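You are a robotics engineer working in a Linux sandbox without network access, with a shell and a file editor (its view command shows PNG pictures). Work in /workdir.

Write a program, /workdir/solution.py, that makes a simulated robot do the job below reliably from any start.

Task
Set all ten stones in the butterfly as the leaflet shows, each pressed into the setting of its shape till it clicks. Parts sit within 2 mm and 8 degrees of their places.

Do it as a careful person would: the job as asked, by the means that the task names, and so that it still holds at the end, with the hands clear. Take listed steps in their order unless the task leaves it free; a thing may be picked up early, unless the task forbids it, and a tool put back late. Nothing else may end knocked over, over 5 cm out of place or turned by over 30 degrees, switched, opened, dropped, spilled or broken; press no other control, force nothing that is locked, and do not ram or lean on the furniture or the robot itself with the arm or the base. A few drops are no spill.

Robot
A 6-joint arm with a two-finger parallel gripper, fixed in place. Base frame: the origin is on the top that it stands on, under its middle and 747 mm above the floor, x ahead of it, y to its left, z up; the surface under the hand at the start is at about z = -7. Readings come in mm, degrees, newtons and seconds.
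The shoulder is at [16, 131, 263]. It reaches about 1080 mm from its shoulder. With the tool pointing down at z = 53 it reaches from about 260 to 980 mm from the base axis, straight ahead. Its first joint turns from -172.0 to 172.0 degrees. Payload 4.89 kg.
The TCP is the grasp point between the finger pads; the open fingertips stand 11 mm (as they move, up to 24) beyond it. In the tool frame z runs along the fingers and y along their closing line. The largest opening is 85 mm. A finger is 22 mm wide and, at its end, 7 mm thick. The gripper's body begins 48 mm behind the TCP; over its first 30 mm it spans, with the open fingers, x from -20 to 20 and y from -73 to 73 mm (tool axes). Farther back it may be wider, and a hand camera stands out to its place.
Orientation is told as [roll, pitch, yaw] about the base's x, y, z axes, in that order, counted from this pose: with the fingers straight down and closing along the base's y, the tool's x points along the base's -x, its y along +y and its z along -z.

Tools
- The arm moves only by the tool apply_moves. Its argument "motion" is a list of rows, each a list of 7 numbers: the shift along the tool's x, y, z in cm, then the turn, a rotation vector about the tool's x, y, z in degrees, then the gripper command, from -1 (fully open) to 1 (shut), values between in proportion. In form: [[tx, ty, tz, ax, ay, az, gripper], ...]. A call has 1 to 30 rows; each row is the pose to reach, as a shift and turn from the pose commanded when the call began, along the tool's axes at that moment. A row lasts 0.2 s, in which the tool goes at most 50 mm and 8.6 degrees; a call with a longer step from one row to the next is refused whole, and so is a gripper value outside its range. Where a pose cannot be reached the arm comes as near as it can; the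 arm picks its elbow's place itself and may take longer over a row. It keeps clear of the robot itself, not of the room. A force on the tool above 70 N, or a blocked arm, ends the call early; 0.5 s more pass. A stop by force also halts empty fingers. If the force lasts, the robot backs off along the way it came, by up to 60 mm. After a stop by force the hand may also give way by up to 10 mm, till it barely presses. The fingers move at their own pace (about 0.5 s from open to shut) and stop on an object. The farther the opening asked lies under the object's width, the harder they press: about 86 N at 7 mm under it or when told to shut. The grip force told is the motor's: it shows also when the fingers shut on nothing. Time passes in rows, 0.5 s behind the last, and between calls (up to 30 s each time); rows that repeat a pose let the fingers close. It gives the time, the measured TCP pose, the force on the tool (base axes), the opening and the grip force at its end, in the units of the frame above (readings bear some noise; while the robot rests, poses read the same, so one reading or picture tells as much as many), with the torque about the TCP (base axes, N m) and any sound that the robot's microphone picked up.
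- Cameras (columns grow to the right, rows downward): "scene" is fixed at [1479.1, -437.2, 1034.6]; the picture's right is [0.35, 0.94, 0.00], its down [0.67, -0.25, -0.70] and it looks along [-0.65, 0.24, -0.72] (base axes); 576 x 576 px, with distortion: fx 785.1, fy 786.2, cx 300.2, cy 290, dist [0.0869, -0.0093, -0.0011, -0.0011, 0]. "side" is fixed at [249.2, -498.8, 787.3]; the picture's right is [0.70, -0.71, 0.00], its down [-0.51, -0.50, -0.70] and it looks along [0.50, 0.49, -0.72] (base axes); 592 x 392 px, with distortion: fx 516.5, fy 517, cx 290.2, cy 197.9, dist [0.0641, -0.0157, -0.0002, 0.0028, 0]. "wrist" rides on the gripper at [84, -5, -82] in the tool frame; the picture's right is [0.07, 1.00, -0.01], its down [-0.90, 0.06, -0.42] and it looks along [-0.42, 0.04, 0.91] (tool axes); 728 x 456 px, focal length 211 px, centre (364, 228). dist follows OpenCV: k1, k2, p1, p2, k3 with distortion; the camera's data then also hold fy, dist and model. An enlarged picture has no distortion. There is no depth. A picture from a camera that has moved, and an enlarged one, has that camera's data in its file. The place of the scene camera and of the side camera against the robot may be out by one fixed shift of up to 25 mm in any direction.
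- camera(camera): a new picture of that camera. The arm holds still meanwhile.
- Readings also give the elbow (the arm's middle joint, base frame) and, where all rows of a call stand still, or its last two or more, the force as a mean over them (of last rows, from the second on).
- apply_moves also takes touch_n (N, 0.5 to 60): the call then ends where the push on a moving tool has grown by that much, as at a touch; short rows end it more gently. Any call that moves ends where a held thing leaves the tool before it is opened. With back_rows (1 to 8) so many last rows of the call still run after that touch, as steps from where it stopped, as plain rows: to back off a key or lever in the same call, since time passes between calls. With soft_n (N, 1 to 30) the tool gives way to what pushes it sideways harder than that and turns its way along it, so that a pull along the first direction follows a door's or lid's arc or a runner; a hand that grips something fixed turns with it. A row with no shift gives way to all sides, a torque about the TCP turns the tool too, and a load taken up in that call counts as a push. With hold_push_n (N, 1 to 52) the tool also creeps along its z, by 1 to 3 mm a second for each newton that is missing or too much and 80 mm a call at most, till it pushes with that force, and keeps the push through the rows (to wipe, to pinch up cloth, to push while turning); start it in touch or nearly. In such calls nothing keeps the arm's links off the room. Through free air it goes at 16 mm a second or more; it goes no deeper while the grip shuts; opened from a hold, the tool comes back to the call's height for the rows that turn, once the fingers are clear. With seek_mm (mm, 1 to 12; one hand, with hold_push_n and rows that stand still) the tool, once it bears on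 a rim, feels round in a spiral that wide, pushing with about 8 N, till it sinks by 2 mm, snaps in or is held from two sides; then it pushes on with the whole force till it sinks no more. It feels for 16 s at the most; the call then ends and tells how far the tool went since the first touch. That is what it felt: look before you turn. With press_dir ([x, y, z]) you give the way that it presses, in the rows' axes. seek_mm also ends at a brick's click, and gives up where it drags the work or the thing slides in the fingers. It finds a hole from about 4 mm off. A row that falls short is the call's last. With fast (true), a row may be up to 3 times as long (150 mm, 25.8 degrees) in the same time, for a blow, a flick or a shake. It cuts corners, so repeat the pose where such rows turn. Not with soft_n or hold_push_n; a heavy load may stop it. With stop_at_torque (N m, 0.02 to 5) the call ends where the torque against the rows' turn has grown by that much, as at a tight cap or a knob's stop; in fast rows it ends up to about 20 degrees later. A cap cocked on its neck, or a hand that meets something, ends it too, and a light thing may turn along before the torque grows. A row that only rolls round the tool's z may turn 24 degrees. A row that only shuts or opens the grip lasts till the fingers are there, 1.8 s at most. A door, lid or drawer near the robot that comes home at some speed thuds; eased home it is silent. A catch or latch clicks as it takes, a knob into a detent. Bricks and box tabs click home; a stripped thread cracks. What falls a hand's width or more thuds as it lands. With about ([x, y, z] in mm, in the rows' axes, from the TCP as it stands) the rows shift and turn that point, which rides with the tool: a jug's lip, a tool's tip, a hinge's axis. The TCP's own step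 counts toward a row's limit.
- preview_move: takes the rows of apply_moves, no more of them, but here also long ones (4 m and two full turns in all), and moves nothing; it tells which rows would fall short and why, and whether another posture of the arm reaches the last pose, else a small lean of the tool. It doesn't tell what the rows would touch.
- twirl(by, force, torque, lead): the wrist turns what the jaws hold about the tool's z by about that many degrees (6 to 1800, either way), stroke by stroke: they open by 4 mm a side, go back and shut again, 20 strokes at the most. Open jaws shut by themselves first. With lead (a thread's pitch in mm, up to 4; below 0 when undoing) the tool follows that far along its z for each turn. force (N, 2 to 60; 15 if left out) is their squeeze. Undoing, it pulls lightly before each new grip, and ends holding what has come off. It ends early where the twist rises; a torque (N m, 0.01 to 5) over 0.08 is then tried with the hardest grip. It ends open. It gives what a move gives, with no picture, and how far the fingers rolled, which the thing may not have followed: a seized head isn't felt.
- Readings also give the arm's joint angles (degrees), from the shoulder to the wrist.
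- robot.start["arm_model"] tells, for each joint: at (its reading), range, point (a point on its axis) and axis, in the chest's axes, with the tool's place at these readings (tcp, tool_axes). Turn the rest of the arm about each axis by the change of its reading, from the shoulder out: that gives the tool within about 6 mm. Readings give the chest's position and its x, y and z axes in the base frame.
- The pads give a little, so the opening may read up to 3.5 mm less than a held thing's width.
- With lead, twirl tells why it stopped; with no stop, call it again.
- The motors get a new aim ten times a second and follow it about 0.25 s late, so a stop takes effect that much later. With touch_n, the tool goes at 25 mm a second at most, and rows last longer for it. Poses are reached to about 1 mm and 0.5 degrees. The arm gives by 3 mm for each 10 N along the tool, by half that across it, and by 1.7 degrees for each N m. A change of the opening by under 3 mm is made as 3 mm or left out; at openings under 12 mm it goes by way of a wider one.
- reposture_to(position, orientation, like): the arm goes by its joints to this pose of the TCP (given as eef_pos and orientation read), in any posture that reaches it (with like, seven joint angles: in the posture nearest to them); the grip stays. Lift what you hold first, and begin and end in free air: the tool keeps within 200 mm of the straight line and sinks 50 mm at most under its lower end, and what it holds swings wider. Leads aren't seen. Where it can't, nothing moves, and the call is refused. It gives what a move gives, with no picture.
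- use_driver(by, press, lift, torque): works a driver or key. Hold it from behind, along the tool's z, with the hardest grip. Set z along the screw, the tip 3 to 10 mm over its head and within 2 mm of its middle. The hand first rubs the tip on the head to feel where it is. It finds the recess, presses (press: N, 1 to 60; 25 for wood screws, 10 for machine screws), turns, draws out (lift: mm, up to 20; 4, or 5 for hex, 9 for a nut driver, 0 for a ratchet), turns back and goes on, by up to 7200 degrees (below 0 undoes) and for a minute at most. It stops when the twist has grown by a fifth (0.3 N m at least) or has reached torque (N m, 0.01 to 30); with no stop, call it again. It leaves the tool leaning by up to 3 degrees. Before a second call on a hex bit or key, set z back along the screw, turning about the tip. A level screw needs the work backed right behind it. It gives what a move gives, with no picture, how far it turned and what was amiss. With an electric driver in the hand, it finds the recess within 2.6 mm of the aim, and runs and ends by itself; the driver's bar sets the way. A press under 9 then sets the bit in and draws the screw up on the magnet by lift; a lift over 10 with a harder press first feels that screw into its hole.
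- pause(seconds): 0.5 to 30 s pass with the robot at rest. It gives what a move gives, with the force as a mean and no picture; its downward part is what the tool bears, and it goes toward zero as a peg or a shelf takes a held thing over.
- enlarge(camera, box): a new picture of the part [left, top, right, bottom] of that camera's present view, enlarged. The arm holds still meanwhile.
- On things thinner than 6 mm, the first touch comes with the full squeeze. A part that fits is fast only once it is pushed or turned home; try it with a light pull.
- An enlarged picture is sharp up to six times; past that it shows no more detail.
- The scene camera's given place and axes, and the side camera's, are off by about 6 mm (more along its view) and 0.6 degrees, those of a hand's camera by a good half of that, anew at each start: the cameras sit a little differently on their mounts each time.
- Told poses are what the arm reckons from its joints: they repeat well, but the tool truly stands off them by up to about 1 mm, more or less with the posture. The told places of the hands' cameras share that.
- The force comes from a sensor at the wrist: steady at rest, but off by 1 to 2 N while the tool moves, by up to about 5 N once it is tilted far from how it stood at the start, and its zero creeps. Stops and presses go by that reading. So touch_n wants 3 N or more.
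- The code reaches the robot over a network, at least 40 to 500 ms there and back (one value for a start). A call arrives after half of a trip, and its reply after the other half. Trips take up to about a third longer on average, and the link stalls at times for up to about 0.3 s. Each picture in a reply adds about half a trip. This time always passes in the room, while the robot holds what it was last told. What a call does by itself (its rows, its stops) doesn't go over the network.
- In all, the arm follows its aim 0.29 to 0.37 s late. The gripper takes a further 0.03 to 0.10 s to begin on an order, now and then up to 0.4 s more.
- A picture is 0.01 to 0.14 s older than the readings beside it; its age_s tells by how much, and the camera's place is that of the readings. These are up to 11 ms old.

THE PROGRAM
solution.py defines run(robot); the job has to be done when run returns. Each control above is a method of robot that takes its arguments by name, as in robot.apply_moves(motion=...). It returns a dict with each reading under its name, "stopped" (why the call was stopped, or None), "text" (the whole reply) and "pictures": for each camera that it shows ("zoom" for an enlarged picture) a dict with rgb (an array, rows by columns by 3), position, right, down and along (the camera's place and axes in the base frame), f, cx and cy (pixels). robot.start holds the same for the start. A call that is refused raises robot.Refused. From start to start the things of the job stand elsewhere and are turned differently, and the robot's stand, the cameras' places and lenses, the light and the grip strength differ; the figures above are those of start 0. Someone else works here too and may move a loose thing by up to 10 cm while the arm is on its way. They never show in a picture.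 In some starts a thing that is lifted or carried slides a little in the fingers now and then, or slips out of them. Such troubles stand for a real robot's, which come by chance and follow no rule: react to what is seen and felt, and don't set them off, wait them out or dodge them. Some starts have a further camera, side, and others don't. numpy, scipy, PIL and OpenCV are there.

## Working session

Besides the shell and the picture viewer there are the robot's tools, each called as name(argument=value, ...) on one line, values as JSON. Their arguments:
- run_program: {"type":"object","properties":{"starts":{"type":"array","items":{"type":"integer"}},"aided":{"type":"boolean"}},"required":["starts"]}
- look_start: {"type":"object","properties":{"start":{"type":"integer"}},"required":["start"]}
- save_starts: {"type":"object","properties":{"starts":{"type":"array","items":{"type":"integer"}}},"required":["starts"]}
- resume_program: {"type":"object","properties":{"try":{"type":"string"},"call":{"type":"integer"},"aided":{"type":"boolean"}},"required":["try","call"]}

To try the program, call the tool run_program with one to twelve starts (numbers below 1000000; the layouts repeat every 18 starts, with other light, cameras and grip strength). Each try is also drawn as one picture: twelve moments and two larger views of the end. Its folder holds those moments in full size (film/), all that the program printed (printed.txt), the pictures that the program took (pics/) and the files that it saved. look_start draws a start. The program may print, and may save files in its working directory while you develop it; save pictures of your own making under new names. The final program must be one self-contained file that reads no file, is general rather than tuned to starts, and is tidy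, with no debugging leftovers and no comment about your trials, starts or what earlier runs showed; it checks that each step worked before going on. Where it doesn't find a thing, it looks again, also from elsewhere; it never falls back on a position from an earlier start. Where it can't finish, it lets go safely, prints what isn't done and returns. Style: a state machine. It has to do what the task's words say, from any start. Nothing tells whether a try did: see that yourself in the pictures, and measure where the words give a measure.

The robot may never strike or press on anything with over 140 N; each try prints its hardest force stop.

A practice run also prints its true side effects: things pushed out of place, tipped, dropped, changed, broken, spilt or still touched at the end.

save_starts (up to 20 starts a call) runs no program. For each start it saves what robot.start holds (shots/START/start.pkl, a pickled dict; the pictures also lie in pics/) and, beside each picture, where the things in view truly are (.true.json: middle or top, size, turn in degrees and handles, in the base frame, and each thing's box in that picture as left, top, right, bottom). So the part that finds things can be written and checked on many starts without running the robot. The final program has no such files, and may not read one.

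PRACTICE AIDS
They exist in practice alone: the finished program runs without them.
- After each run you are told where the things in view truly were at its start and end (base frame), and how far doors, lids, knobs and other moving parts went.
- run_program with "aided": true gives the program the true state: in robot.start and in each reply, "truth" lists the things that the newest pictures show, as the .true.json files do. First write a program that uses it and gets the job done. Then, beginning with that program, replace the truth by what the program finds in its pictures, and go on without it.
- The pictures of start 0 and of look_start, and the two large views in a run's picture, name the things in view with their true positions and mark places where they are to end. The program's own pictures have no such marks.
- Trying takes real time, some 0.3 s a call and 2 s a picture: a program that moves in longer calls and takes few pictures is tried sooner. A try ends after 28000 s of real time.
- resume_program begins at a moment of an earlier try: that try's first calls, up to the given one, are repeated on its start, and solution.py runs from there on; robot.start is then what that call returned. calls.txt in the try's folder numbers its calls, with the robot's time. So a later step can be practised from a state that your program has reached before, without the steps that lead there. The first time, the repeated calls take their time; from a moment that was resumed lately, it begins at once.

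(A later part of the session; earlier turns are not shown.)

run_program(starts=[400,401,402,403,404,405,406,412,414,415,416,417])

```text
start 400: the program ran to its end; ended at 652 s after 512 calls; force stops 0; side effects: none; picture: runs/055_start400/film.png
truly, at the start (base frame, mm): butterfly plaque middle [666.0, 141.0, 1.0], turned -12.0 degrees; long stone middle [414.0, -35.0, -2.0], turned 141.0 degrees; hexagon stone middle [924.0, -50.0, -2.0], turned -162.0 degrees; oval stone middle [846.0, 186.0, -2.0], turned -147.0 degrees; oval stone middle [732.0, -79.0, -2.0], turned -88.0 degrees; drop stone middle [678.0, -66.0, -2.0], turned -150.0 degrees; drop stone middle [616.0, 7.0, -2.0], turned -30.0 degrees; round stone middle [420.0, 312.0, -2.0], turned -168.0 degrees; round stone middle [491.0, 215.0, -2.0], turned -10.0 degrees; square stone middle [522.0, -5.0, -2.0], turned 45.0 degrees; square stone middle [875.0, 87.0, -2.0], turned 5.0 degrees; pen pot middle [297.0, 375.0, 39.0], turned -139.0 degrees; leaflet middle [701.0, 387.0, 128.0], turned -10.0 degrees; candle middle [295.0, 250.0, 38.0], turned -1.0 degrees; fish figure middle [321.0, 185.0, 23.0], turned -1.0 degrees; candle middle [222.0, 251.0, 38.0], turned -1.0 degrees
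truly, at the end (base frame, mm): butterfly plaque middle [665.0, 140.0, 1.0], turned -12.0 degrees; long stone middle [663.0, 132.0, 15.0], turned 168.0 degrees; hexagon stone middle [672.0, 174.0, 15.0], turned 168.0 degrees; oval stone middle [626.0, 170.0, 15.0], turned -12.0 degrees; oval stone middle [712.0, 151.0, 15.0], turned 168.0 degrees; drop stone middle [694.0, 103.0, 15.0], turned -12.0 degrees; drop stone middle [623.0, 119.0, 15.0], turned -12.0 degrees; round stone middle [752.0, 173.0, 15.0], turned 168.0 degrees; round stone middle [599.0, 206.0, 15.0], turned 10.0 degrees; square stone middle [585.0, 101.0, 15.0], turned 78.0 degrees; square stone middle [721.0, 71.0, 15.0], turned -12.0 degrees; leaflet middle [701.0, 387.0, 128.0], turned -10.0 degrees; lab beaker middle [422.0, 95.0, 38.0], turned 70.0 degrees
Setback: the drop stone is not where it was

start 401: the program ran to its end; ended at 933 s after 599 calls; force stops 0; side effects: none; picture: runs/055_start401/film.png
truly, at the start (base frame, mm): butterfly plaque middle [689.0, -28.0, 9.0], turned 167.0 degrees; long stone middle [608.0, -208.0, 5.0], turned -163.0 degrees; hexagon stone middle [474.0, -76.0, 5.0], turned 8.0 degrees; oval stone middle [845.0, -239.0, 5.0], turned 143.0 degrees; oval stone middle [576.0, 80.0, 5.0], turned 88.0 degrees; drop stone middle [513.0, -88.0, 5.0], turned -24.0 degrees; drop stone middle [718.0, -219.0, 5.0], turned 28.0 degrees; round stone middle [537.0, -121.0, 5.0], turned -100.0 degrees; round stone middle [451.0, 113.0, 5.0], turned -75.0 degrees; square stone middle [478.0, -141.0, 5.0], turned -52.0 degrees; square stone middle [954.0, 148.0, 5.0], turned 132.0 degrees; toadstool figure middle [404.0, 72.0, 31.0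], turned 17.0 degrees; candle cup middle [367.0, -4.0, 20.0], turned 17.0 degrees; clover figure middle [349.0, 55.0, 31.0], turned 17.0 degrees; fish figure middle [386.0, 131.0, 28.0], turned 17.0 degrees; leaflet middle [660.0, 259.0, 127.0], turned 4.0 degrees
truly, at the end (base frame, mm): butterfly plaque middle [689.0, -28.0, 9.0], turned 167.0 degrees; long stone middle [690.0, -20.0, 21.0], turned 166.0 degrees; hexagon stone middle [681.0, -59.0, 21.0], turned -12.0 degrees; oval stone middle [645.0, -37.0, 21.0], turned 167.0 degrees; oval stone middle [724.0, -55.0, 21.0], turned 167.0 degrees; drop stone middle [662.0, 7.0, 21.0], turned 167.0 degrees; drop stone middle [728.0, -9.0, 21.0], turned 166.0 degrees; round stone middle [748.0, -90.0, 21.0], turned -104.0 degrees; round stone middle [608.0, -56.0, 21.0], turned -149.0 degrees; square stone middle [763.0, 7.0, 21.0], turned 76.0 degrees; square stone middle [638.0, 37.0, 21.0], turned 166.0 degrees; leaflet middle [660.0, 259.0, 127.0], turned 4.0 degrees; toadstool figure middle [404.0, 72.0, 31.0], turned 17.0 degrees; lab beaker middle [940.0, -81.0, 46.0], turned 47.0 degrees; fish figure middle [386.0, 131.0, 28.0], turned 17.0 degrees; candle cup middle [367.0, -4.0, 20.0], turned 17.0 degrees
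Setback: stopped in row 7: the held thing left the tool; the commanded pose is now the measured one

start 402: the program ran to its end; ended at 798 s after 576 calls; force stops 0; side effects: none; picture: runs/055_start402/film.png
truly, at the start (base frame, mm): butterfly plaque middle [670.0, 75.0, 8.0], turned 14.0 degrees; long stone middle [457.0, 206.0, 4.0], turned -54.0 degrees; hexagon stone middle [563.0, -62.0, 4.0], turned -99.0 degrees; oval stone middle [452.0, 137.0, 4.0], turned 11.0 degrees; oval stone middle [429.0, -11.0, 4.0], turned 72.0 degrees; drop stone middle [845.0, -84.0, 4.0], turned -12.0 degrees; drop stone middle [857.0, -6.0, 4.0], turned -161.0 degrees; round stone middle [864.0, 145.0, 4.0], turned -52.0 degrees; round stone middle [878.0, 50.0, 4.0], turned 130.0 degrees; square stone middle [944.0, -2.0, 4.0], turned 23.0 degrees; square stone middle [401.0, -97.0, 4.0], turned -124.0 degrees; leaflet middle [639.0, 384.0, 136.0], turned -1.0 degrees; candle middle [320.0, 230.0, 43.0], turned 7.0 degrees; fish figure middle [355.0, 172.0, 28.0], turned 7.0 degrees; resin bottle middle [270.0, 388.0, 47.0], turned -81.0 degrees; candle middle [249.0, 221.0, 43.0], turned 7.0 degrees
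truly, at the end (base frame, mm): butterfly plaque middle [670.0, 75.0, 8.0], turned 14.0 degrees; long stone middle [672.0, 67.0, 22.0], turned 14.0 degrees; hexagon stone middle [661.0, 109.0, 22.0], turned -107.0 degrees; oval stone middle [622.0, 85.0, 22.0], turned 14.0 degrees; oval stone middle [708.0, 106.0, 22.0], turned 14.0 degrees; drop stone middle [641.0, 37.0, 22.0], turned 14.0 degrees; drop stone middle [713.0, 55.0, 22.0], turned 14.0 degrees; round stone middle [581.0, 106.0, 22.0], turned -53.0 degrees; round stone middle [734.0, 144.0, 22.0], turned 120.0 degrees; square stone middle [752.0, 37.0, 22.0], turned 14.0 degrees; square stone middle [615.0, 4.0, 22.0], turned -166.0 degrees; leaflet middle [639.0, 384.0, 136.0], turned -1.0 degrees
Setback: the hexagon stone is not where it was

start 403: the program ran to its end; ended at 1041 s after 631 calls; force stops 0; side effects: none; picture: runs/055_start403/film.png
truly, at the start (base frame, mm): butterfly plaque middle [650.0, 143.0, 3.0], turned 174.0 degrees; long stone middle [543.0, -3.0, 0.0], turned 123.0 degrees; hexagon stone middle [687.0, 0.0, 0.0], turned 120.0 degrees; oval stone middle [470.0, 55.0, 0.0], turned -98.0 degrees; oval stone middle [810.0, 88.0, 0.0], turned 82.0 degrees; drop stone middle [358.0, 22.0, 0.0], turned 17.0 degrees; drop stone middle [581.0, -75.0, 0.0], turned -10.0 degrees; round stone middle [873.0, 77.0, 0.0], turned 60.0 degrees; round stone middle [344.0, 172.0, 0.0], turned -173.0 degrees; square stone middle [798.0, -60.0, 0.0], turned 37.0 degrees; square stone middle [448.0, -21.0, 0.0], turned 21.0 degrees; leaflet middle [557.0, 387.0, 117.0], turned -5.0 degrees; toadstool figure middle [272.0, 146.0, 26.0], turned -4.0 degrees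; resin bottle middle [308.0, -109.0, 43.0], turned 96.0 degrees; fish figure middle [276.0, 209.0, 23.0], turned -4.0 degrees; clover figure middle [212.0, 150.0, 26.0], turned -4.0 degrees
truly, at the end (base frame, mm): butterfly plaque middle [650.0, 143.0, 3.0], turned 174.0 degrees; long stone middle [650.0, 152.0, 17.0], turned 174.0 degrees; hexagon stone middle [646.0, 109.0, 17.0], turned 114.0 degrees; oval stone middle [604.0, 127.0, 17.0], turned 174.0 degrees; oval stone middle [691.0, 119.0, 17.0], turned 174.0 degrees; drop stone middle [616.0, 176.0, 17.0], turned 174.0 degrees; drop stone middle [689.0, 169.0, 17.0], turned 174.0 degrees; round stone middle [722.0, 86.0, 17.0], turned 63.0 degrees; round stone middle [567.0, 101.0, 17.0], turned 41.0 degrees; square stone middle [586.0, 205.0, 17.0], turned 84.0 degrees; square stone middle [724.0, 192.0, 17.0], turned 85.0 degrees; leaflet middle [557.0, 387.0, 117.0], turned -5.0 degrees; fish figure middle [276.0, 209.0, 23.0], turned -4.0 degrees; toadstool figure middle [272.0, 146.0, 26.0], turned -4.0 degrees; candle middle [254.0, 271.0, 37.0], turned -4.0 degrees; star figure middle [217.0, 213.0, 28.0], turned -4.0 degrees
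Setback: stopped in row 8: the held thing left the tool; the commanded pose is now the measured one

start 404: the program ran to its end; ended at 612 s after 427 calls; force stops 0; side effects: none; picture: runs/055_start404/film.png
truly, at the start (base frame, mm): butterfly plaque middle [650.0, 94.0, 4.0], turned 8.0 degrees; long stone middle [610.0, -119.0, 1.0], turned -11.0 degrees; hexagon stone middle [868.0, 30.0, 1.0], turned 20.0 degrees; oval stone middle [439.0, -61.0, 1.0], turned 32.0 degrees; oval stone middle [859.0, -42.0, 1.0], turned 100.0 degrees; drop stone middle [634.0, -72.0, 1.0], turned -58.0 degrees; drop stone middle [480.0, 92.0, 1.0], turned -140.0 degrees; round stone middle [783.0, -49.0, 1.0], turned -112.0 degrees; round stone middle [896.0, 3.0, 1.0], turned 160.0 degrees; square stone middle [806.0, 43.0, 1.0], turned -2.0 degrees; square stone middle [575.0, -60.0, 1.0], turned 84.0 degrees; toadstool figure middle [306.0, 98.0, 28.0], turned 3.0 degrees; fish figure middle [302.0, 163.0, 25.0], turned 3.0 degrees; lab beaker middle [389.0, 263.0, 41.0], turned -152.0 degrees; clover figure middle [245.0, 95.0, 29.0], turned 3.0 degrees; candle cup middle [248.0, 30.0, 16.0], turned 3.0 degrees
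truly, at the end (base frame, mm): butterfly plaque middle [648.0, 95.0, 4.0], turned 8.0 degrees; long stone middle [650.0, 86.0, 18.0], turned 8.0 degrees; hexagon stone middle [644.0, 127.0, 18.0], turned 127.0 degrees; oval stone middle [687.0, 120.0, 18.0], turned 8.0 degrees; oval stone middle [604.0, 108.0, 18.0], turned 8.0 degrees; drop stone middle [687.0, 71.0, 18.0], turned 8.0 degrees; drop stone middle [618.0, 61.0, 18.0], turned 7.0 degrees; round stone middle [568.0, 132.0, 18.0], turned -106.0 degrees; round stone middle [716.0, 153.0, 18.0], turned 161.0 degrees; square stone middle [590.0, 33.0, 18.0], turned -82.0 degrees; square stone middle [722.0, 51.0, 18.0], turned 98.0 degrees; leaflet middle [717.0, 329.0, 120.0], turned 0.0 degrees; lab beaker middle [389.0, 263.0, 41.0], turned -152.0 degrees; toadstool figure middle [306.0, 98.0, 28.0], turned 3.0 degrees; fish figure middle [302.0, 163.0, 25.0], turned 3.0 degrees

start 405: the program ran to its end; ended at 885 s after 636 calls; force stops 0; side effects: none; picture: runs/055_start405/film.png
truly, at the start (base frame, mm): butterfly plaque middle [632.0, 137.0, 11.0], turned 10.0 degrees; long stone middle [887.0, 70.0, 7.0], turned 65.0 degrees; hexagon stone middle [816.0, -39.0, 7.0], turned -81.0 degrees; oval stone middle [699.0, -57.0, 7.0], turned -172.0 degrees; oval stone middle [904.0, 251.0, 7.0], turned -125.0 degrees; drop stone middle [457.0, -79.0, 7.0], turned 127.0 degrees; drop stone middle [637.0, -27.0, 7.0], turned 40.0 degrees; round stone middle [383.0, -112.0, 7.0], turned 157.0 degrees; round stone middle [789.0, -7.0, 7.0], turned -99.0 degrees; square stone middle [494.0, 89.0, 7.0], turned 18.0 degrees; square stone middle [380.0, 56.0, 7.0],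 turned 61.0 degrees
truly, at the end (base frame, mm): butterfly plaque middle [631.0, 137.0, 11.0], turned 10.0 degrees; long stone middle [633.0, 129.0, 25.0], turned 10.0 degrees; hexagon stone middle [626.0, 171.0, 25.0], turned 71.0 degrees; oval stone middle [585.0, 150.0, 25.0], turned -170.0 degrees; oval stone middle [671.0, 165.0, 25.0], turned -171.0 degrees; drop stone middle [672.0, 114.0, 25.0], turned 10.0 degrees; drop stone middle [601.0, 102.0, 25.0], turned 10.0 degrees; round stone middle [700.0, 200.0, 25.0], turned 145.0 degrees; round stone middle [546.0, 174.0, 25.0], turned -82.0 degrees; square stone middle [572.0, 71.0, 25.0], turned 10.0 degrees; square stone middle [709.0, 94.0, 25.0], turned 10.0 degrees; leaflet middle [693.0, 404.0, 127.0], turned 8.0 degrees; resin bottle middle [391.0, 188.0, 50.0], turned -16.0 degrees; toadstool figure middle [293.0, 161.0, 35.0], turned 2.0 degrees; fish figure middle [290.0, 228.0, 32.0], turned 2.0 degrees
Setback: stopped in row 15: the held thing left the tool; the commanded pose is now the measured one
Setback: stopped in row 2: the held thing left the tool; the commanded pose is now the measured one

start 406: the program ran to its end; ended at 676 s after 499 calls; force stops 0; side effects: none; picture: runs/055_start406/film.png
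truly, at the start (base frame, mm): butterfly plaque middle [606.0, 108.0, 8.0], turned -20.0 degrees; long stone middle [808.0, -96.0, 4.0], turned -28.0 degrees; hexagon stone middle [798.0, -25.0, 4.0], turned 76.0 degrees; oval stone middle [343.0, -95.0, 4.0], turned -40.0 degrees; oval stone middle [818.0, -153.0, 4.0], turned -8.0 degrees; drop stone middle [705.0, -51.0, 4.0], turned -44.0 degrees; drop stone middle [454.0, -183.0, 4.0], turned 149.0 degrees; round stone middle [513.0, -118.0, 4.0], turned 173.0 degrees; round stone middle [410.0, -42.0, 4.0], turned 2.0 degrees; square stone middle [372.0, 47.0, 4.0], turned -166.0 degrees; square stone middle [905.0, 29.0, 4.0], turned -93.0 degrees; leaflet middle [687.0, 340.0, 122.0], turned -9.0 degrees; resin bottle middle [385.0, 236.0, 47.0], turned 74.0 degrees; fish figure middle [299.0, 120.0, 27.0], turned 1.0 degrees; toadstool figure middle [301.0, 56.0, 30.0], turned 1.0 degrees; candle middle [272.0, 180.0, 41.0], turned 1.0 degrees
truly, at the end (base frame, mm): butterfly plaque middle [606.0, 108.0, 8.0], turned -20.0 degrees; long stone middle [603.0, 100.0, 22.0], turned -20.0 degrees; hexagon stone middle [618.0, 140.0, 22.0], turned 100.0 degrees; oval stone middle [572.0, 142.0, 22.0], turned -20.0 degrees; oval stone middle [655.0, 112.0, 22.0], turned -20.0 degrees; drop stone middle [562.0, 92.0, 22.0], turned -20.0 degrees; drop stone middle [630.0, 67.0, 22.0], turned -20.0 degrees; round stone middle [697.0, 128.0, 22.0], turned 159.0 degrees; round stone middle [550.0, 182.0, 22.0], turned 1.0 degrees; square stone middle [522.0, 80.0, 22.0], turned 70.0 degrees; square stone middle [652.0, 31.0, 22.0], turned -111.0 degrees; leaflet middle [687.0, 340.0, 122.0], turned -9.0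 degrees; resin bottle middle [385.0, 236.0, 47.0], turned 74.0 degrees; toadstool figure middle [301.0, 56.0, 30.0], turned 1.0 degrees; fish figure middle [299.0, 120.0, 27.0], turned 1.0 degrees; candle middle [272.0, 180.0, 41.0], turned 1.0 degrees
truly, parts that move: light switch rocker turns from -7 (shut) to 7 (open) degrees: 7 at the start, 7 to 7 on the way, 7 at the end

start 412: the program ran to its end; ended at 617 s after 454 calls; force stops 0; side effects: none; picture: runs/055_start412/film.png
truly, at the start (base frame, mm): butterfly plaque middle [531.0, -88.0, 8.0], turned -106.0 degrees; long stone middle [837.0, 33.0, 5.0], turned 69.0 degrees; hexagon stone middle [898.0, -51.0, 5.0], turned 52.0 degrees; oval stone middle [474.0, 86.0, 5.0], turned 162.0 degrees; oval stone middle [399.0, 49.0, 5.0], turned -86.0 degrees; drop stone middle [940.0, 35.0, 5.0], turned -105.0 degrees; drop stone middle [391.0, -206.0, 5.0], turned 34.0 degrees; round stone middle [431.0, 65.0, 5.0], turned -28.0 degrees; round stone middle [796.0, -67.0, 5.0], turned -66.0 degrees; square stone middle [746.0, -45.0, 5.0], turned -106.0 degrees; square stone middle [645.0, 77.0, 5.0], turned -34.0 degrees; resin bottle middle [293.0, -99.0, 48.0], turned -153.0 degrees; candle cup middle [255.0, -7.0, 22.0], turned -6.0 degrees; toadstool figure middle [329.0, 56.0, 35.0], turned -6.0 degrees; candle cup middle [189.0, 0.0, 22.0], turned -6.0 degrees; clover figure middle [263.0, 63.0, 35.0], turned -6.0 degrees
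truly, at the end (base frame, mm): butterfly plaque middle [529.0, -87.0, 8.0], turned -106.0 degrees; long stone middle [522.0, -85.0, 21.0], turned 74.0 degrees; hexagon stone middle [561.0, -96.0, 21.0], turned 15.0 degrees; oval stone middle [537.0, -132.0, 21.0], turned 74.0 degrees; oval stone middle [559.0, -52.0, 21.0], turned -106.0 degrees; drop stone middle [493.0, -112.0, 21.0], turned -106.0 degrees; drop stone middle [512.0, -46.0, 21.0], turned -106.0 degrees; round stone middle [595.0, -29.0, 21.0], turned 31.0 degrees; round stone middle [555.0, -171.0, 21.0], turned -83.0 degrees; square stone middle [497.0, -9.0, 21.0], turned -105.0 degrees; square stone middle [461.0, -136.0, 21.0], turned 74.0 degrees; resin bottle middle [293.0, -99.0, 48.0], turned -153.0 degrees; toadstool figure middle [329.0, 56.0, 35.0], turned -6.0 degrees; candle cup middle [255.0, -7.0, 22.0], turned -6.0 degrees; fish figure middle [337.0, 126.0, 31.0], turned -6.0 degrees; clover figure middle [263.0, 63.0, 35.0], turned -6.0 degrees

start 414: the program ran to its end; ended at 746 s after 569 calls; force stops 0; side effects: none; picture: runs/055_start414/film.png
truly, at the start (base frame, mm): butterfly plaque middle [727.0, -19.0, 3.0], turned -177.0 degrees; long stone middle [801.0, 130.0, 0.0], turned -180.0 degrees; hexagon stone middle [515.0, -77.0, 0.0], turned 95.0 degrees; oval stone middle [944.0, -178.0, 0.0], turned -170.0 degrees; oval stone middle [564.0, -4.0, 0.0], turned -10.0 degrees; drop stone middle [811.0, -174.0, 0.0], turned 134.0 degrees; drop stone middle [500.0, 110.0, 0.0], turned 4.0 degrees; round stone middle [441.0, -11.0, 0.0], turned -83.0 degrees; round stone middle [706.0, -203.0, 0.0], turned 107.0 degrees; square stone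 middle [896.0, -18.0, 0.0], turned 149.0 degrees; square stone middle [903.0, -158.0, 0.0], turned -48.0 degrees; lab beaker middle [333.0, -116.0, 41.0], turned 89.0 degrees; toadstool figure middle [359.0, 76.0, 29.0], turned 2.0 degrees; candle cup middle [296.0, 4.0, 17.0], turned 2.0 degrees; clover figure middle [294.0, 74.0, 30.0], turned 2.0 degrees
truly, at the end (base frame, mm): butterfly plaque middle [728.0, -19.0, 3.0], turned -177.0 degrees; long stone middle [728.0, -11.0, 16.0], turned -177.0 degrees; hexagon stone middle [730.0, -51.0, 16.0], turned 62.0 degrees; oval stone middle [688.0, -40.0, 16.0], turned -177.0 degrees; oval stone middle [771.0, -36.0, 16.0], turned 3.0 degrees; drop stone middle [693.0, 7.0, 16.0], turned -177.0 degrees; drop stone middle [761.0, 11.0, 16.0], turned -177.0 degrees; round stone middle [657.0, -70.0, 16.0], turned -128.0 degrees; round stone middle [804.0, -63.0, 16.0], turned 115.0 degrees; square stone middle [791.0, 37.0, 16.0], turned -87.0 degrees; square stone middle [660.0, 30.0, 16.0], turned 3.0 degrees; leaflet middle [615.0, 265.0, 119.0], turned 2.0 degrees; toadstool figure middle [359.0, 76.0, 29.0], turned 2.0 degrees; fish figure middle [356.0, 146.0, 26.0], turned 2.0 degrees; lab beaker middle [333.0, -116.0, 41.0], turned 89.0 degrees; clover figure middle [294.0, 74.0, 30.0], turned 2.0 degrees
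Setback: stopped in row 6: the held thing left the tool; the commanded pose is now the measured one

start 415: the program ran to its end; ended at 929 s after 570 calls; force stops 0; side effects: none; picture: runs/055_start415/film.png
truly, at the start (base frame, mm): butterfly plaque middle [642.0, 63.0, 6.0], turned 10.0 degrees; long stone middle [766.0, -107.0, 3.0], turned -24.0 degrees; hexagon stone middle [542.0, -135.0, 3.0], turned -12.0 degrees; oval stone middle [817.0, 20.0, 3.0], turned -65.0 degrees; oval stone middle [498.0, -101.0, 3.0], turned -71.0 degrees; drop stone middle [716.0, -61.0, 3.0], turned 121.0 degrees; drop stone middle [460.0, 97.0, 3.0], turned -5.0 degrees; round stone middle [388.0, -25.0, 3.0], turned 83.0 degrees; round stone middle [508.0, -187.0, 3.0], turned -91.0 degrees; square stone middle [693.0, -120.0, 3.0], turned -117.0 degrees; square stone middle [798.0, 253.0, 3.0], turned 140.0 degrees; leaflet middle [549.0, 321.0, 124.0], turned -4.0 degrees; fish figure middle [305.0, 164.0, 25.0], turned 45.0 degrees; toadstool figure middle [349.0, 120.0, 28.0], turned 45.0 degrees; candle middle [246.0, 188.0, 39.0], turned 45.0 degrees; star figure middle [264.0, 123.0, 31.0], turned 45.0 degrees
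truly, at the end (base frame, mm): butterfly plaque middle [642.0, 64.0, 6.0], turned 10.0 degrees; long stone middle [643.0, 56.0, 19.0], turned 10.0 degrees; hexagon stone middle [636.0, 96.0, 19.0], turned 9.0 degrees; oval stone middle [679.0, 90.0, 19.0], turned 10.0 degrees; oval stone middle [598.0, 76.0, 19.0], turned -170.0 degrees; drop stone middle [613.0, 30.0, 19.0], turned 10.0 degrees; drop stone middle [680.0, 42.0, 19.0], turned 10.0 degrees; round stone middle [561.0, 98.0, 19.0], turned 7.0 degrees; round stone middle [706.0, 123.0, 19.0], turned -79.0 degrees; square stone middle [586.0, 1.0, 19.0], turned -169.0 degrees; square stone middle [715.0, 24.0, 19.0], turned 100.0 degrees; leaflet middle [549.0, 321.0, 124.0], turned -4.0 degrees; candle cup middle [351.0, 34.0, 17.0], turned 45.0 degrees; toadstool figure middle [349.0, 120.0, 28.0], turned 45.0 degrees; lab beaker middle [377.0, -139.0, 43.0], turned -97.0 degrees; clover figure middle [307.0, 79.0, 29.0], turned 45.0 degrees
Setback: the fingers get no hold of the stone

start 416: the program ran to its end; ended at 783 s after 505 calls; force stops 0; side effects: none; picture: runs/055_start416/film.png
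truly, at the start (base frame, mm): butterfly plaque middle [658.0, 191.0, 7.0], turned 28.0 degrees; long stone middle [473.0, 7.0, 4.0], turned -30.0 degrees; hexagon stone middle [920.0, 160.0, 4.0], turned 142.0 degrees; oval stone middle [831.0, 266.0, 4.0], turned -37.0 degrees; oval stone middle [584.0, 35.0, 4.0], turned -117.0 degrees; drop stone middle [841.0, 206.0, 4.0], turned -80.0 degrees; drop stone middle [882.0, 3.0, 4.0], turned -59.0 degrees; round stone middle [619.0, -16.0, 4.0], turned -127.0 degrees; round stone middle [545.0, 15.0, 4.0], turned 174.0 degrees; square stone middle [694.0, 30.0, 4.0], turned -18.0 degrees; square stone middle [811.0, -11.0, 4.0], turned -156.0 degrees; pen pot middle [317.0, 442.0, 47.0], turned 87.0 degrees; candle middle [293.0, 323.0, 41.0], turned 50.0 degrees; fish figure middle [354.0, 305.0, 27.0], turned 50.0 degrees; star figure middle [317.0, 260.0, 32.0], turned 50.0 degrees; candle middle [251.0, 272.0, 41.0], turned 50.0 degrees
truly, at the end (base frame, mm): butterfly plaque middle [657.0, 190.0, 7.0], turned 28.0 degrees; long stone middle [660.0, 184.0, 20.0], turned 27.0 degrees; hexagon stone middle [642.0, 218.0, 20.0], turned 146.0 degrees; oval stone middle [613.0, 188.0, 20.0], turned -153.0 degrees; oval stone middle [683.0, 225.0, 20.0], turned -152.0 degrees; drop stone middle [640.0, 151.0, 20.0], turned 28.0 degrees; drop stone middle [698.0, 182.0, 20.0], turned 28.0 degrees; round stone middle [698.0, 263.0, 20.0], turned -132.0 degrees; round stone middle [573.0, 198.0, 20.0], turned -161.0 degrees; square stone middle [624.0, 117.0, 20.0], turned -63.0 degrees; square stone middle [735.0, 175.0, 20.0], turned -153.0 degrees; leaflet middle [753.0, 443.0, 139.0], turned 8.0 degrees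; candle cup middle [412.0, 181.0, 19.0], turned 50.0 degrees; toadstool figure middle [402.0, 266.0, 30.0], turned 50.0 degrees; candle cup middle [375.0, 136.0, 19.0], turned 50.0 degrees; clover figure middle [364.0, 221.0, 31.0], turned 50.0 degrees
Setback: stopped in row 10: the held thing left the tool; the commanded pose is now the measured one

start 417: the program ran to its end; ended at 1014 s after 664 calls; force stops 0; side effects: none; picture: runs/055_start417/film.png
truly, at the start (base frame, mm): butterfly plaque middle [-17.0, 646.0, 1.0], turned -1.0 degrees; long stone middle [148.0, 457.0, -2.0], turned 36.0 degrees; hexagon stone middle [73.0, 779.0, -2.0], turned -124.0 degrees; oval stone middle [14.0, 766.0, -2.0], turned 46.0 degrees; oval stone middle [83.0, 418.0, -2.0], turned 170.0 degrees; drop stone middle [8.0, 910.0, -2.0], turned -54.0 degrees; drop stone middle [28.0, 435.0, -2.0], turned -154.0 degrees; round stone middle [82.0, 864.0, -2.0], turned 15.0 degrees; round stone middle [15.0, 516.0, -2.0], turned -137.0 degrees; square stone middle [122.0, 741.0, -2.0], turned 22.0 degrees; square stone middle [-18.0, 873.0, -2.0], turned 86.0 degrees; candle middle [-196.0, 350.0, 36.0], turned 86.0 degrees; candle middle [-201.0, 281.0, 36.0], turned 86.0 degrees; fish figure middle [-133.0, 372.0, 22.0], turned 86.0 degrees; star figure middle [-137.0, 311.0, 27.0], turned 86.0 degrees; toadstool figure middle [-68.0, 368.0, 25.0], turned 86.0 degrees
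truly, at the end (base frame, mm): butterfly plaque middle [-17.0, 646.0, 1.0], turned -1.0 degrees; long stone middle [-17.0, 638.0, 13.0], turned -1.0 degrees; hexagon stone middle [-16.0, 676.0, 13.0], turned -121.0 degrees; oval stone middle [-55.0, 665.0, 13.0], turned -1.0 degrees; oval stone middle [23.0, 663.0, 13.0], turned 179.0 degrees; drop stone middle [15.0, 619.0, 13.0], turned -2.0 degrees; drop stone middle [-50.0, 620.0, 13.0], turned -1.0 degrees; round stone middle [54.0, 689.0, 13.0], turned 44.0 degrees; round stone middle [-85.0, 692.0, 13.0], turned -136.0 degrees; square stone middle [-80.0, 598.0, 13.0], turned 89.0 degrees; square stone middle [44.0, 595.0, 13.0], turned 88.0 degrees; toadstool figure middle [-68.0, 368.0, 25.0], turned 86.0 degrees; leaflet middle [-237.0, 779.0, 121.0], turned 87.0 degrees; fish figure middle [-133.0, 372.0, 22.0], turned 86.0 degrees; clover figure middle [-72.0, 307.0, 26.0], turned 86.0 degrees; candle cup middle [-7.0, 302.0, 13.0], turned 86.0 degrees
Setback: stopped in row 5: the held thing left the tool; the commanded pose is now the measured one
Setback: the square stone is not where it was
```

```bash
cd /workdir && cmp solution.py runs/055_start400/solution.py && echo same; ls runs | tail -15; wc -l solution.py; ls runs/055_start400 runs/055_start400/pics | head -80; cat dev/measure038.py
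```

```text
same
054_start314
054_start315
054_start905023
055_start400
055_start401
055_start402
055_start403
055_start404
055_start405
055_start406
055_start412
055_start414
055_start415
055_start416
055_start417
1573 solution.py
runs/055_start400:
calls.txt
film
film.png
pics
printed.txt
solution.py

runs/055_start400/pics:
000_scene.json
000_scene.png
000_side.json
000_side.png
000_wrist.json
000_wrist.png
002_scene.json
002_scene.png
003_wrist.json
003_wrist.png
004_side.json
004_side.png
008_zoom.json
008_zoom.png
011_zoom.json
011_zoom.png
015_zoom.json
015_zoom.png
019_zoom.json
019_zoom.png
022_zoom.json
022_zoom.png
026_zoom.json
026_zoom.png
030_zoom.json
030_zoom.png
033_zoom.json
033_zoom.png
046_zoom.json
046_zoom.png
050_zoom.json
050_zoom.png
053_zoom.json
053_zoom.png
057_zoom.json
057_zoom.png
060_zoom.json
060_zoom.png
064_zoom.json
064_zoom.png
068_zoom.json
068_zoom.png
071_zoom.json
071_zoom.png
075_zoom.json
075_zoom.png
078_zoom.json
078_zoom.png
081_zoom.json
081_zoom.png
085_zoom.json
085_zoom.png
088_zoom.json
088_zoom.png
091_zoom.json
091_zoom.png
095_zoom.json
095_zoom.png
098_zoom.json
098_zoom.png
102_zoom.json
102_zoom.png
105_zoom.json
105_zoom.png
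108_zoom.json
108_zoom.png
112_zoom.json
112_zoom.png
115_zoom.json
115_zoom.png
119_zoom.json
import numpy as np
from scipy.optimize import least_squares
D={
300:"618 82 8 16;620 75 21 16;610 112 21 135;575 89 21 16;651 110 21 -165;656 65 21 15;593 48 21 16;673 144 21 -96;538 107 21 150;571 17 21 16;691 51 21 -164",
301:"734 72 3 61;740 69 15 -119;706 88 15 122;737 117 15 61;698 46 15 -119;741 30 15 61;773 89 15 61;728 157 15 -142;659 32 15 -9;748 -8 15 151;809 104 15 -29",
302:"628 128 6 11;630 119 19 -169;621 161 19 12;581 139 19 -169;667 156 19 11;669 106 19 11;598 92 19 11;543 161 19 -103;694 191 19 78;706 87 19 -170;571 60 19 -79",
303:"585 105 2 -6;584 97 15 173;588 136 15 174;547 128 15 -6;627 119 15 -6;549 81 15 -7;615 74 15 -6;662 143 15 83;519 159 15 -142;515 61 15 -6;643 47 15 -6",
304:"530 -89 8 -105;522 -87 21 75;561 -97 21 75;538 -134 21 75;560 -54 21 -105;494 -115 21 -106;512 -48 21 -105;595 -30 21 52;556 -173 21 -61;497 -12 21 -107;462 -138 21 74",
305:"659 35 5 6;660 27 18 6;656 69 18 7;614 51 18 -174;700 60 18 6;627 2 18 6;698 10 18 6;731 92 18 71;578 77 18 -171;733 -12 18 -84;597 -26 18 -83",
306:"726 -19 3 -177;726 -11 16 -177;728 -51 16 62;686 -40 16 -177;768 -36 16 2;759 11 16 -177;690 7 16 -178;655 -70 16 -86;802 -63 16 115;789 36 16 -177;658 30 16 3",
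307:"642 64 6 10;644 56 19 10;637 95 19 11;599 75 19 -170;680 89 19 10;614 30 19 10;681 42 19 10;562 98 19 99;707 123 19 -170;587 1 19 -170;716 23 19 99",
308:"658 191 7 28;662 184 20 28;644 218 20 147;615 188 20 -152;685 225 20 -152;642 151 20 28;700 182 20 28;700 264 20 -130;575 198 20 -176;626 117 20 -63;737 175 20 -152",
309:"-17 646 1 -1;-17 638 13 -1;-16 676 13 -121;23 663 13 -2;-55 665 13 178;15 618 13 -2;-50 620 13 -1;54 689 13 46;-85 692 13 -138;-80 598 13 89;44 595 13 88",
310:"666 141 1 -12;664 133 15 168;673 175 15 -131;627 170 15 -12;714 152 15 168;696 104 15 -12;624 119 15 -12;753 174 15 167;600 207 15 11;723 72 15 168;586 101 15 -12",
311:"692 -93 9 166;694 -85 21 166;684 -124 21 -13;727 -121 21 167;648 -102 21 -14;666 -58 21 166;731 -74 21 166;751 -155 21 -103;611 -121 21 111;767 -58 21 77;642 -28 21 167"}
seats=[(0,-8),(0,32),(41,19),(41,19),(34,-28),(34,-28),(73,47),(73,47),(65,-52),(65,-52)]
per=np.array([180,60,180,180,360,360,1e-6,1e-6,90,90])
for k,s in D.items():
    A=np.array([[float(v) for v in r.split()] for r in s.split(';')]); p=A[0]; S=A[1:]
    def loc(yaw):
        c,sn=np.cos(np.radians(yaw)),np.sin(np.radians(yaw)); return (S[:,:2]-p[:2])@np.array([[c,-sn],[sn,c]])
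    L=loc(p[3]); N=np.array(seats,float); N[:,0]*=np.sign(L[:,0]+1e-9)
    x=least_squares(lambda x:(loc(p[3]+x[1])-x[0]*N).ravel(),[1,0],bounds=([.8,-.5],[1.2,.5])).x
    e=np.linalg.norm(loc(p[3]+x[1])-x[0]*N,axis=1)
    a=np.abs((S[:,3]-p[3]+per/2)%per-per/2)
    print(k,'scale %.3f'%x[0],'distinct',len({tuple(n) for n in N}),'max mm %.1f'%e.max(),'max deg %.0f'%a.max(),'dz',set(S[:,2]-p[2]),'expected %.1f'%(12.75*x[0]))
```

```bash
cd /workdir && sed -n 1,420p solution.py
```

```text
"""Sets the ten stones of the jewelled butterfly, in the leaflet's order.

Lengths are in mm and angles in degrees, in the robot's base frame unless said otherwise.
"""
from collections import Counter
from dataclasses import dataclass, replace
from functools import cached_property, partial
from itertools import product

import cv2
import numpy as np
from scipy import ndimage
from scipy.interpolate import CubicSpline
from scipy.optimize import least_squares, minimize
from scipy.spatial import KDTree
from scipy.spatial.transform import Rotation
from scipy.special import softmax


# ---------------------------------------------------------------- geometry

UP = np.array([0.0, 0.0, 1.0])


def spin(yaw):
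    c, s = np.cos(np.radians(yaw)), np.sin(np.radians(yaw))
    return np.array([[c, -s, 0.0], [s, c, 0.0], [0.0, 0.0, 1.0]])


def turn(vector):
    return Rotation.from_rotvec(vector, degrees=True).as_matrix()


def turn_vector(matrix):
    return Rotation.from_matrix(matrix).as_rotvec(degrees=True)


def wrap(angle, period=360.0):
    return (angle + period / 2) % period - period / 2


def bearing(vector):
    return np.degrees(np.arctan2(vector[1], vector[0]))


def unit(vectors):
    return vectors / (np.linalg.norm(vectors, axis=-1, keepdims=True) + 1e-12)


def apart(a, b):
    """Level distance of two points."""
    return float(np.hypot(a[0] - b[0], a[1] - b[1]))


def at_height(points, z):
    points = np.asarray(points, float)[..., :2]
    return np.concatenate([points, np.full(points.shape[:-1] + (1,), float(z))], axis=-1)


def polygon(corners, a, b):
    angles = np.arange(corners) * 2 * np.pi / corners
    return np.column_stack([a * np.cos(angles), b * np.sin(angles)])


def mirrored(half):
    """The whole anticlockwise outline, from its right half listed bottom to top."""
    return np.array(half + [(-x, y) for x, y in half[::-1] if x > 0], float)


def traced(corners):
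    """Points all along a closed polygon."""
    return np.vstack([np.linspace(a, b, int(np.linalg.norm(b - a) / 2) + 2)[1:]
                      for a, b in zip(corners, np.roll(corners, -1, axis=0))])


def blur(image, sigma):
    return cv2.GaussianBlur(image.astype(np.float32), (0, 0), sigma)


def sample(image, pixels):
    """The image at a 2-D array of pixels; NaN outside it."""
    pixels = np.clip(pixels, -1e4, 1e4).astype(np.float32)
    return cv2.remap(image, pixels[..., 0], pixels[..., 1], cv2.INTER_LINEAR,
                     borderValue=(np.nan,) * 4)


def climb(score, start, steps):
    """The nearest maximum of a score, and its value."""
    simplex = np.asarray(start, float) + np.vstack([np.zeros(len(steps)), np.diag(steps)])
    best = minimize(lambda x: -score(x), simplex[0], method="Nelder-Mead",
                    options=dict(initial_simplex=simplex, xatol=0.02, fatol=1e-4, maxfev=400))
    return best.x, -best.fun


# ---------------------------------------------------------------- the kit, at its nominal size

PLAQUE_HALF = np.array([110.0, 85.0])
BOARD_TOP, GOLD_TOP, RIM_TOP = 14.0, 16.0, 20.5       # over the table
FOOT, GIRDLE, STONE_TOP = 1.0, 9.4, 14.0              # over a stone's underside
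LEAFLET_WIDTH, LEAFLET_TOP = 420.0, 280.0
WINGS = (
    [(15.6, 30.5), (18.3, 34.2), (25.4, 41.6), (34.1, 49.0), (42.5, 54.7), (54.3, 60.6),
     (66.2, 64.4), (76.4, 66.0), (84.1, 64.9), (89.1, 61.2), (92.2, 55.8), (93.7, 48.6),
     (92.3, 39.8), (88.5, 29.5), (82.6, 19.2), (74.3, 9.9), (64.5, 2.3), (52.6, -2.7),
     (40.0, -4.5)],
    [(39.9, -7.7), (48.1, -10.8), (59.6, -17.3), (68.1, -24.9), (75.6, -33.5), (81.3, -43.5),
     (83.5, -53.8), (83.0, -61.0), (79.1, -66.9), (71.9, -70.7), (63.0, -72.0), (52.7, -69.8),
     (41.4, -64.6), (31.2, -58.3), (21.9, -49.7), (14.5, -38.7), (9.2, -27.7)],
)


@dataclass(frozen=True, eq=False)
class Cut:
    """A kind of stone, in the axes that it has in its setting."""
    name: str
    outline: np.ndarray
    period: float           # the turn after which it looks the same
    tint: tuple             # log(red / green), log(blue / green) in white light

    @property
    def sides(self):
        """The directions in which its sides face."""
        return bearing((np.roll(self.outline, -1, axis=0) - self.outline).T) - 90

    @cached_property
    def width(self):
        return min(np.ptp(self.outline @ spin(side)[:2, 0]) for side in self.sides)

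    def resembles(self, other):
        """Whether the two might be mixed up by their colours."""
        return np.dot(self.tint, other.tint) > 0.15


LONG = Cut("long", mirrored([(0.6, -20), (4.7, -13.3), (6.9, -6.7), (7.55, 0), (6.9, 6.7),
                             (4.7, 13.3), (0.6, 20)]), 180, (0.42, 0.57))
HEXAGON = Cut("hexagon", polygon(6, 9, 9), 60, (-0.47, -0.65))
OVAL = Cut("oval", polygon(16, 16, 11), 180, (-0.85, -0.1))
DROP = Cut("drop", mirrored([(2.23, -14.75), (6.25, -12.8), (9, -9.33), (10, -5), (9, -0.65),
                             (1.3, 13.85), (0, 15)]), 360, (0.53, 0.13))
ROUND = Cut("round", polygon(16, 8, 8), 22.5, (1.0, -0.25))
SQUARE = Cut("square", polygon(4, 10.3, 10.3), 90, (-0.33, 0.43))
CUTS = (LONG, HEXAGON, OVAL, DROP, ROUND, SQUARE)

# The leaflet's steps: each cut, and the middles of its settings on the plaque.
STEPS = (
    (LONG, [(0, -8)]),
    (HEXAGON, [(0, 32)]),
    (OVAL, [(-41, 19), (41, 19)]),
    (DROP, [(-34, -28), (34, -28)]),
    (ROUND, [(-73, 47), (73, 47)]),
    (SQUARE, [(-65, -52), (65, -52)]),
)


# ---------------------------------------------------------------- pictures

class View:
    """A picture with its camera; hidden tells which points the hand covers in it."""

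    def __init__(self, picture, mount=np.zeros(6), hidden=lambda points: np.False_):
        self.hidden = hidden
        self.rgb = np.asarray(picture["rgb"], np.float32)
        self.size = np.array(self.rgb.shape[1::-1])
        self.focal = np.array([picture["f"], picture.get("fy", picture["f"])], float)
        self.middle = np.array([picture["cx"], picture["cy"]], float) - 0.5
        self.radial = np.asarray(picture.get("dist", (0, 0)), float)[:2]
        self.told_place = np.asarray(picture["position"], float)
        self.told_axes = Rotation.from_matrix(
            np.column_stack([picture["right"], picture["down"], picture["along"]])).as_matrix()
        self.remount(mount)

    def remount(self, mount):
        """Corrects the told pose by a shift and a turn in the camera's own axes."""
        self.mount = mount
        self.place = self.told_place + self.told_axes @ mount[:3]
        self.axes = self.told_axes @ turn(mount[3:])

    def project(self, points):
        local = (points - self.place) @ self.axes
        flat = np.clip(local[..., :2] / np.maximum(local[..., 2:], 1e-3), -9, 9)
        if self.radial.any():
            r2 = np.minimum((flat ** 2).sum(-1, keepdims=True), 1.0)
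            flat = flat * (1 + self.radial[0] * r2 + self.radial[1] * r2 ** 2)
        return self.middle + self.focal * flat

    def detail(self, point):
        """Pixels to a mm at this point."""
        return self.focal[0] / max((point - self.place) @ self.axes[:, 2], 1.0)

    def shadow(self, points, z):
        """Where the lines of sight through these points meet a level plane."""
        rays = points - self.place
        return self.place[:2] + rays[..., :2] * (z - self.place[2]) / rays[..., 2:]

    def from_above(self, centre, reach, step):
        """The level square round centre as an image (columns along x), and its points."""
        ticks = np.arange(-round(reach / step), round(reach / step) + 1) * step
        points = centre + at_height(np.dstack(np.meshgrid(ticks, ticks)), 0)
        smooth = blur(self.rgb, np.clip(0.4 * step * self.detail(centre), 0.3, 2.5))
        return sample(smooth, self.project(points)), points


def stencil(outlines, yaw, reach, step):
    """Filled outlines, turned by yaw, on a grid like that of View.from_above."""
    n, fine = round(reach / step), 4
    image = np.zeros((fine * (2 * n + 1),) * 2, np.uint8)
    for outline in outlines:
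        corners = (np.asarray(outline) @ spin(yaw)[:2, :2].T / step + n + 0.5) * fine - 0.5
        cv2.fillPoly(image, [np.round(corners).astype(np.int32)], 1)
    return cv2.resize(image.astype(np.float32), (2 * n + 1,) * 2, interpolation=cv2.INTER_AREA)


def slide(image, kernel):
    return cv2.filter2D(image, -1, kernel, borderType=cv2.BORDER_CONSTANT)


# ---------------------------------------------------------------- seeing the plaque

@dataclass(frozen=True, eq=False)
class Plaque:
    place: np.ndarray       # its middle, level with the gold
    yaw: float
    scale: float = 1.0

    def point(self, xy, height=GOLD_TOP):
        """Where nominal points of the plaque are."""
        return self.place + self.scale * at_height(xy, height - GOLD_TOP) @ spin(self.yaw).T

    def beyond(self, points):
        """How far points lie outside the plaque's edge; negative inside."""
        local = (at_height(points, 0) - self.place) @ spin(self.yaw)
        return (np.abs(local[..., :2]) - self.scale * PLAQUE_HALF).max(-1)

    @property
    def table(self):
        return self.place[2] - self.scale * GOLD_TOP

    def resized(self, factor, eye):
        """The plaque, this much larger, that looks the same from a point."""
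        return Plaque(eye + factor * (self.place - eye), self.yaw, factor * self.scale)

    def floors(self, point):
        """The lowest and the highest top that a stone at this point may rest on."""
        beyond = self.beyond(point)
        return self.table + self.scale * np.array([BOARD_TOP * (beyond < -8),
                                                   RIM_TOP * (beyond < 3)])

    def relief(self):
        """Points on its board and on the rims of its settings."""
        board = np.dstack(np.meshgrid(*(np.linspace(-half, half, 50) for half in PLAQUE_HALF)))
        rims = [traced(cut.outline + 2 * unit(cut.outline) + seat)
                for cut, seats in STEPS for seat in seats]
        return np.vstack([self.point(board.reshape(-1, 2), BOARD_TOP),
                          self.point(np.vstack(rims), RIM_TOP - 2)])


def wing_edges():
    """Points along the edges of the four wings, and their outward normals."""
    points, normals = [], []
    for knots in WINGS:
        run = np.r_[0, np.cumsum(np.linalg.norm(np.diff(knots, axis=0), axis=1))]
        curve, where = CubicSpline(run, knots), np.arange(0, run[-1], 2.0)
        for side in ([1, 1], [-1, 1]):
            points.append(curve(where) * side)
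            normals.append(unit(curve(where, 1))[:, ::-1] * [-1, 1] * side)
    return np.vstack(points), np.vstack(normals)


WING_POINTS, WING_NORMALS = wing_edges()


def spot_plaque(view, centre, reach, step, scale=1.0):
    """The best match to a bright butterfly on a dark board round centre, and its correlation."""
    image, points = view.from_above(centre, reach, step)
    seen = np.isfinite(image[..., 0]).astype(np.float32)
    light = np.nan_to_num(np.log((image[..., 0] + 20) / 120))
    board = [PLAQUE_HALF * [(1, 1), (-1, 1), (-1, -1), (1, -1)] * scale]
    gold = [mirrored((WINGS[0] + WINGS[1] + [(0, -31)])[::-1]) * scale,
            (polygon(12, 13, 13) + (0, 32)) * scale]
    best = (Plaque(centre, 0.0, scale), -1.0)
    for yaw in range(0, 360, 6):
        window = stencil([board[0] * 1.06], yaw, 160, step)
        pattern = window - stencil(board, yaw, 160, step) + stencil(gold, yaw, 160, step)
        count = np.maximum(slide(seen, window), 1)
        bright, mean = slide(seen, pattern) / count, slide(light, window) / count
        spread = np.maximum(slide(light ** 2, window) / count - mean ** 2, 0.01)
        score = (slide(light, pattern) / count - mean * bright) / np.sqrt(
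            spread * np.maximum(bright * (1 - bright), 0.1))
        score *= np.minimum(count / (0.8 * window.sum()), 1)
        peak = np.unravel_index(score.argmax(), score.shape)
        if score[peak] > best[1]:
            best = (Plaque(points[peak], float(yaw), scale), float(score[peak]))
    return best


def trace_wings(view, plaque, reach):
    """Seeks the step from gold to dark within reach of each point of the wings' edges.

    Gives the indices of those found, their pixels, the normals scaled so as to turn pixels
    into mm, and how many were in view.
    """
    pixels = view.project(plaque.point(WING_POINTS))
    along = view.project(plaque.point(WING_POINTS + WING_NORMALS[:, ::-1] * [1, -1])) - pixels
    across = unit(along[:, ::-1] * [1, -1])
    gain = ((view.project(plaque.point(WING_POINTS + WING_NORMALS)) - pixels) * across).sum(1)
    across, gain = across * np.sign(gain)[:, None], np.maximum(np.abs(gain), 1e-3)
    half = max(3.0, reach * view.detail(plaque.place))
    offsets = np.arange(-half, half + 0.01, 0.5)
    profile = sample(blur(view.rgb[..., 0], 0.7),
                     pixels[:, None] + across[:, None] * offsets[:, None])
    inside = np.isfinite(profile).all(1) & ~view.hidden(plaque.point(WING_POINTS))
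    profile = np.nan_to_num(profile)
    fall = -ndimage.gaussian_filter1d(profile, 1.5, order=1, mode="nearest")
    broad = -ndimage.gaussian_filter1d(np.log(profile + 20), 5, order=1, mode="nearest")
    near = np.abs(np.arange(len(offsets)) - broad.argmax(1)[:, None]) < 5
    peak = np.clip((fall * near).argmax(1), 1, len(offsets) - 2)
    before, top, after = (fall[np.arange(len(peak)), peak + k] for k in (-1, 0, 1))
    offset = offsets[peak] + 0.25 * np.clip(
        (after - before) / np.maximum(2 * top - before - after, 1e-6), -1, 1)
    found = np.flatnonzero(inside & (top > 1.5) & (broad.max(1) > 0.015)
                           & (peak > 1) & (peak < len(offsets) - 2))
    return (found, (pixels + across * offset[:, None])[found], (across / gain[:, None])[found],
            int(inside.sum()))


def wing_errors(views, traces, plaque):
    points = plaque.point(WING_POINTS)
    return np.concatenate([((view.project(points[found]) - pixels) * normals).sum(1)
                           for view, (found, pixels, normals, _) in zip(views, traces)])


def fit_plaque(views, plaque, reaches=(6, 3, 1.2, 0.8), calibrate=False):
    """Fits the wings' edges; to calibrate, also the kit's size and the views' camera mount.

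    Gives the plaque, and the share of the edges in view that fit closely.
    """
    doubts = np.array([20, 20, 3, 10] + [0.1, 2, 2, 0.3, 0.3, 0.3] * calibrate)
    level = views[0].told_axes[:2]

    def moved(x):
        if calibrate:
            for view in views:
                view.remount(np.r_[x[5:7] @ level, x[7:]])
        return Plaque(plaque.place + x[:3], plaque.yaw + x[3], plaque.scale + sum(x[4:5]))

    def misfit(x, traces, slack):
        errors = wing_errors(views, traces, moved(x))
        return np.r_[np.sign(errors) * slack * np.sqrt(np.log1p((errors / slack) ** 2)),
                     0.3 * x / doubts]

    x = np.zeros(len(doubts))
    for reach in reaches:
        traces = [trace_wings(view, moved(x), reach) for view in views]
        x = least_squares(misfit, x, args=(traces, reach / 5), x_scale=doubts, max_nfev=30).x
    close = (np.abs(wing_errors(views, traces, moved(x))) < reaches[-1] / 2).sum()
    return moved(x), close / max(sum(trace[3] for trace in traces), 60)


# ---------------------------------------------------------------- seeing the stones

@dataclass(frozen=True, eq=False)
class Stone:
    cut: Cut
    place: np.ndarray       # the middle of its girdle
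    axes: np.ndarray
    scale: float

    @property
    def yaw(self):
        return bearing(self.axes[:, 0])

    @property
    def tilt(self):
        return np.degrees(np.arccos(np.clip(self.axes[2, 2], -1, 1)))

    def point(self, xy, height=GIRDLE):
        """Where nominal points of the stone are."""
        return self.place + self.scale * at_height(xy, height - GIRDLE) @ self.axes.T

    def rings(self):
        """The corners of its top facet, its girdle and its foot."""
        outline = self.cut.outline
        return np.array([self.point((outline + outline.mean(0)) / 2, STONE_TOP),
                         self.point(outline), self.point(outline, FOOT)])

    def corners(self):
        """Those of its rings and of its underside."""
        return np.vstack([*self.rings(), self.point(0.9 * self.cut.outline, 0)])

    def moved(self, change):
        return replace(self, place=self.place + change[:3], axes=turn(change[3:]) @ self.axes)

    @property
    def lowest(self):
        return self.corners()[:, 2].min()

    def resting(self, floor, eye):
        """The stone moved along the line of sight till it rests on a floor."""
        ray = eye - self.place
        return replace(self, place=self.place + ray * (floor - self.lowest) / ray[2])


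@dataclass(frozen=True, eq=False)
class Blob:
    """A patch with the colour and about the size of a stone."""
    cut: Cut
    place: np.ndarray
    hull: np.ndarray
    merit: float


def tints(image):
    return np.log((image[..., [0, 2]] + 12) / (image[..., [1]] + 12))


def light_colour(view, plaque):
    """The colour of the light, as the plaque's grey board shows it."""
    spots = [(x, y) for x in (-102, 102) for y in range(-70, 71, 5)]
    grey = np.nanmedian(sample(view.rgb, view.project(plaque.point([spots], BOARD_TOP)))[0], axis=0)
    return grey / grey[1]
```

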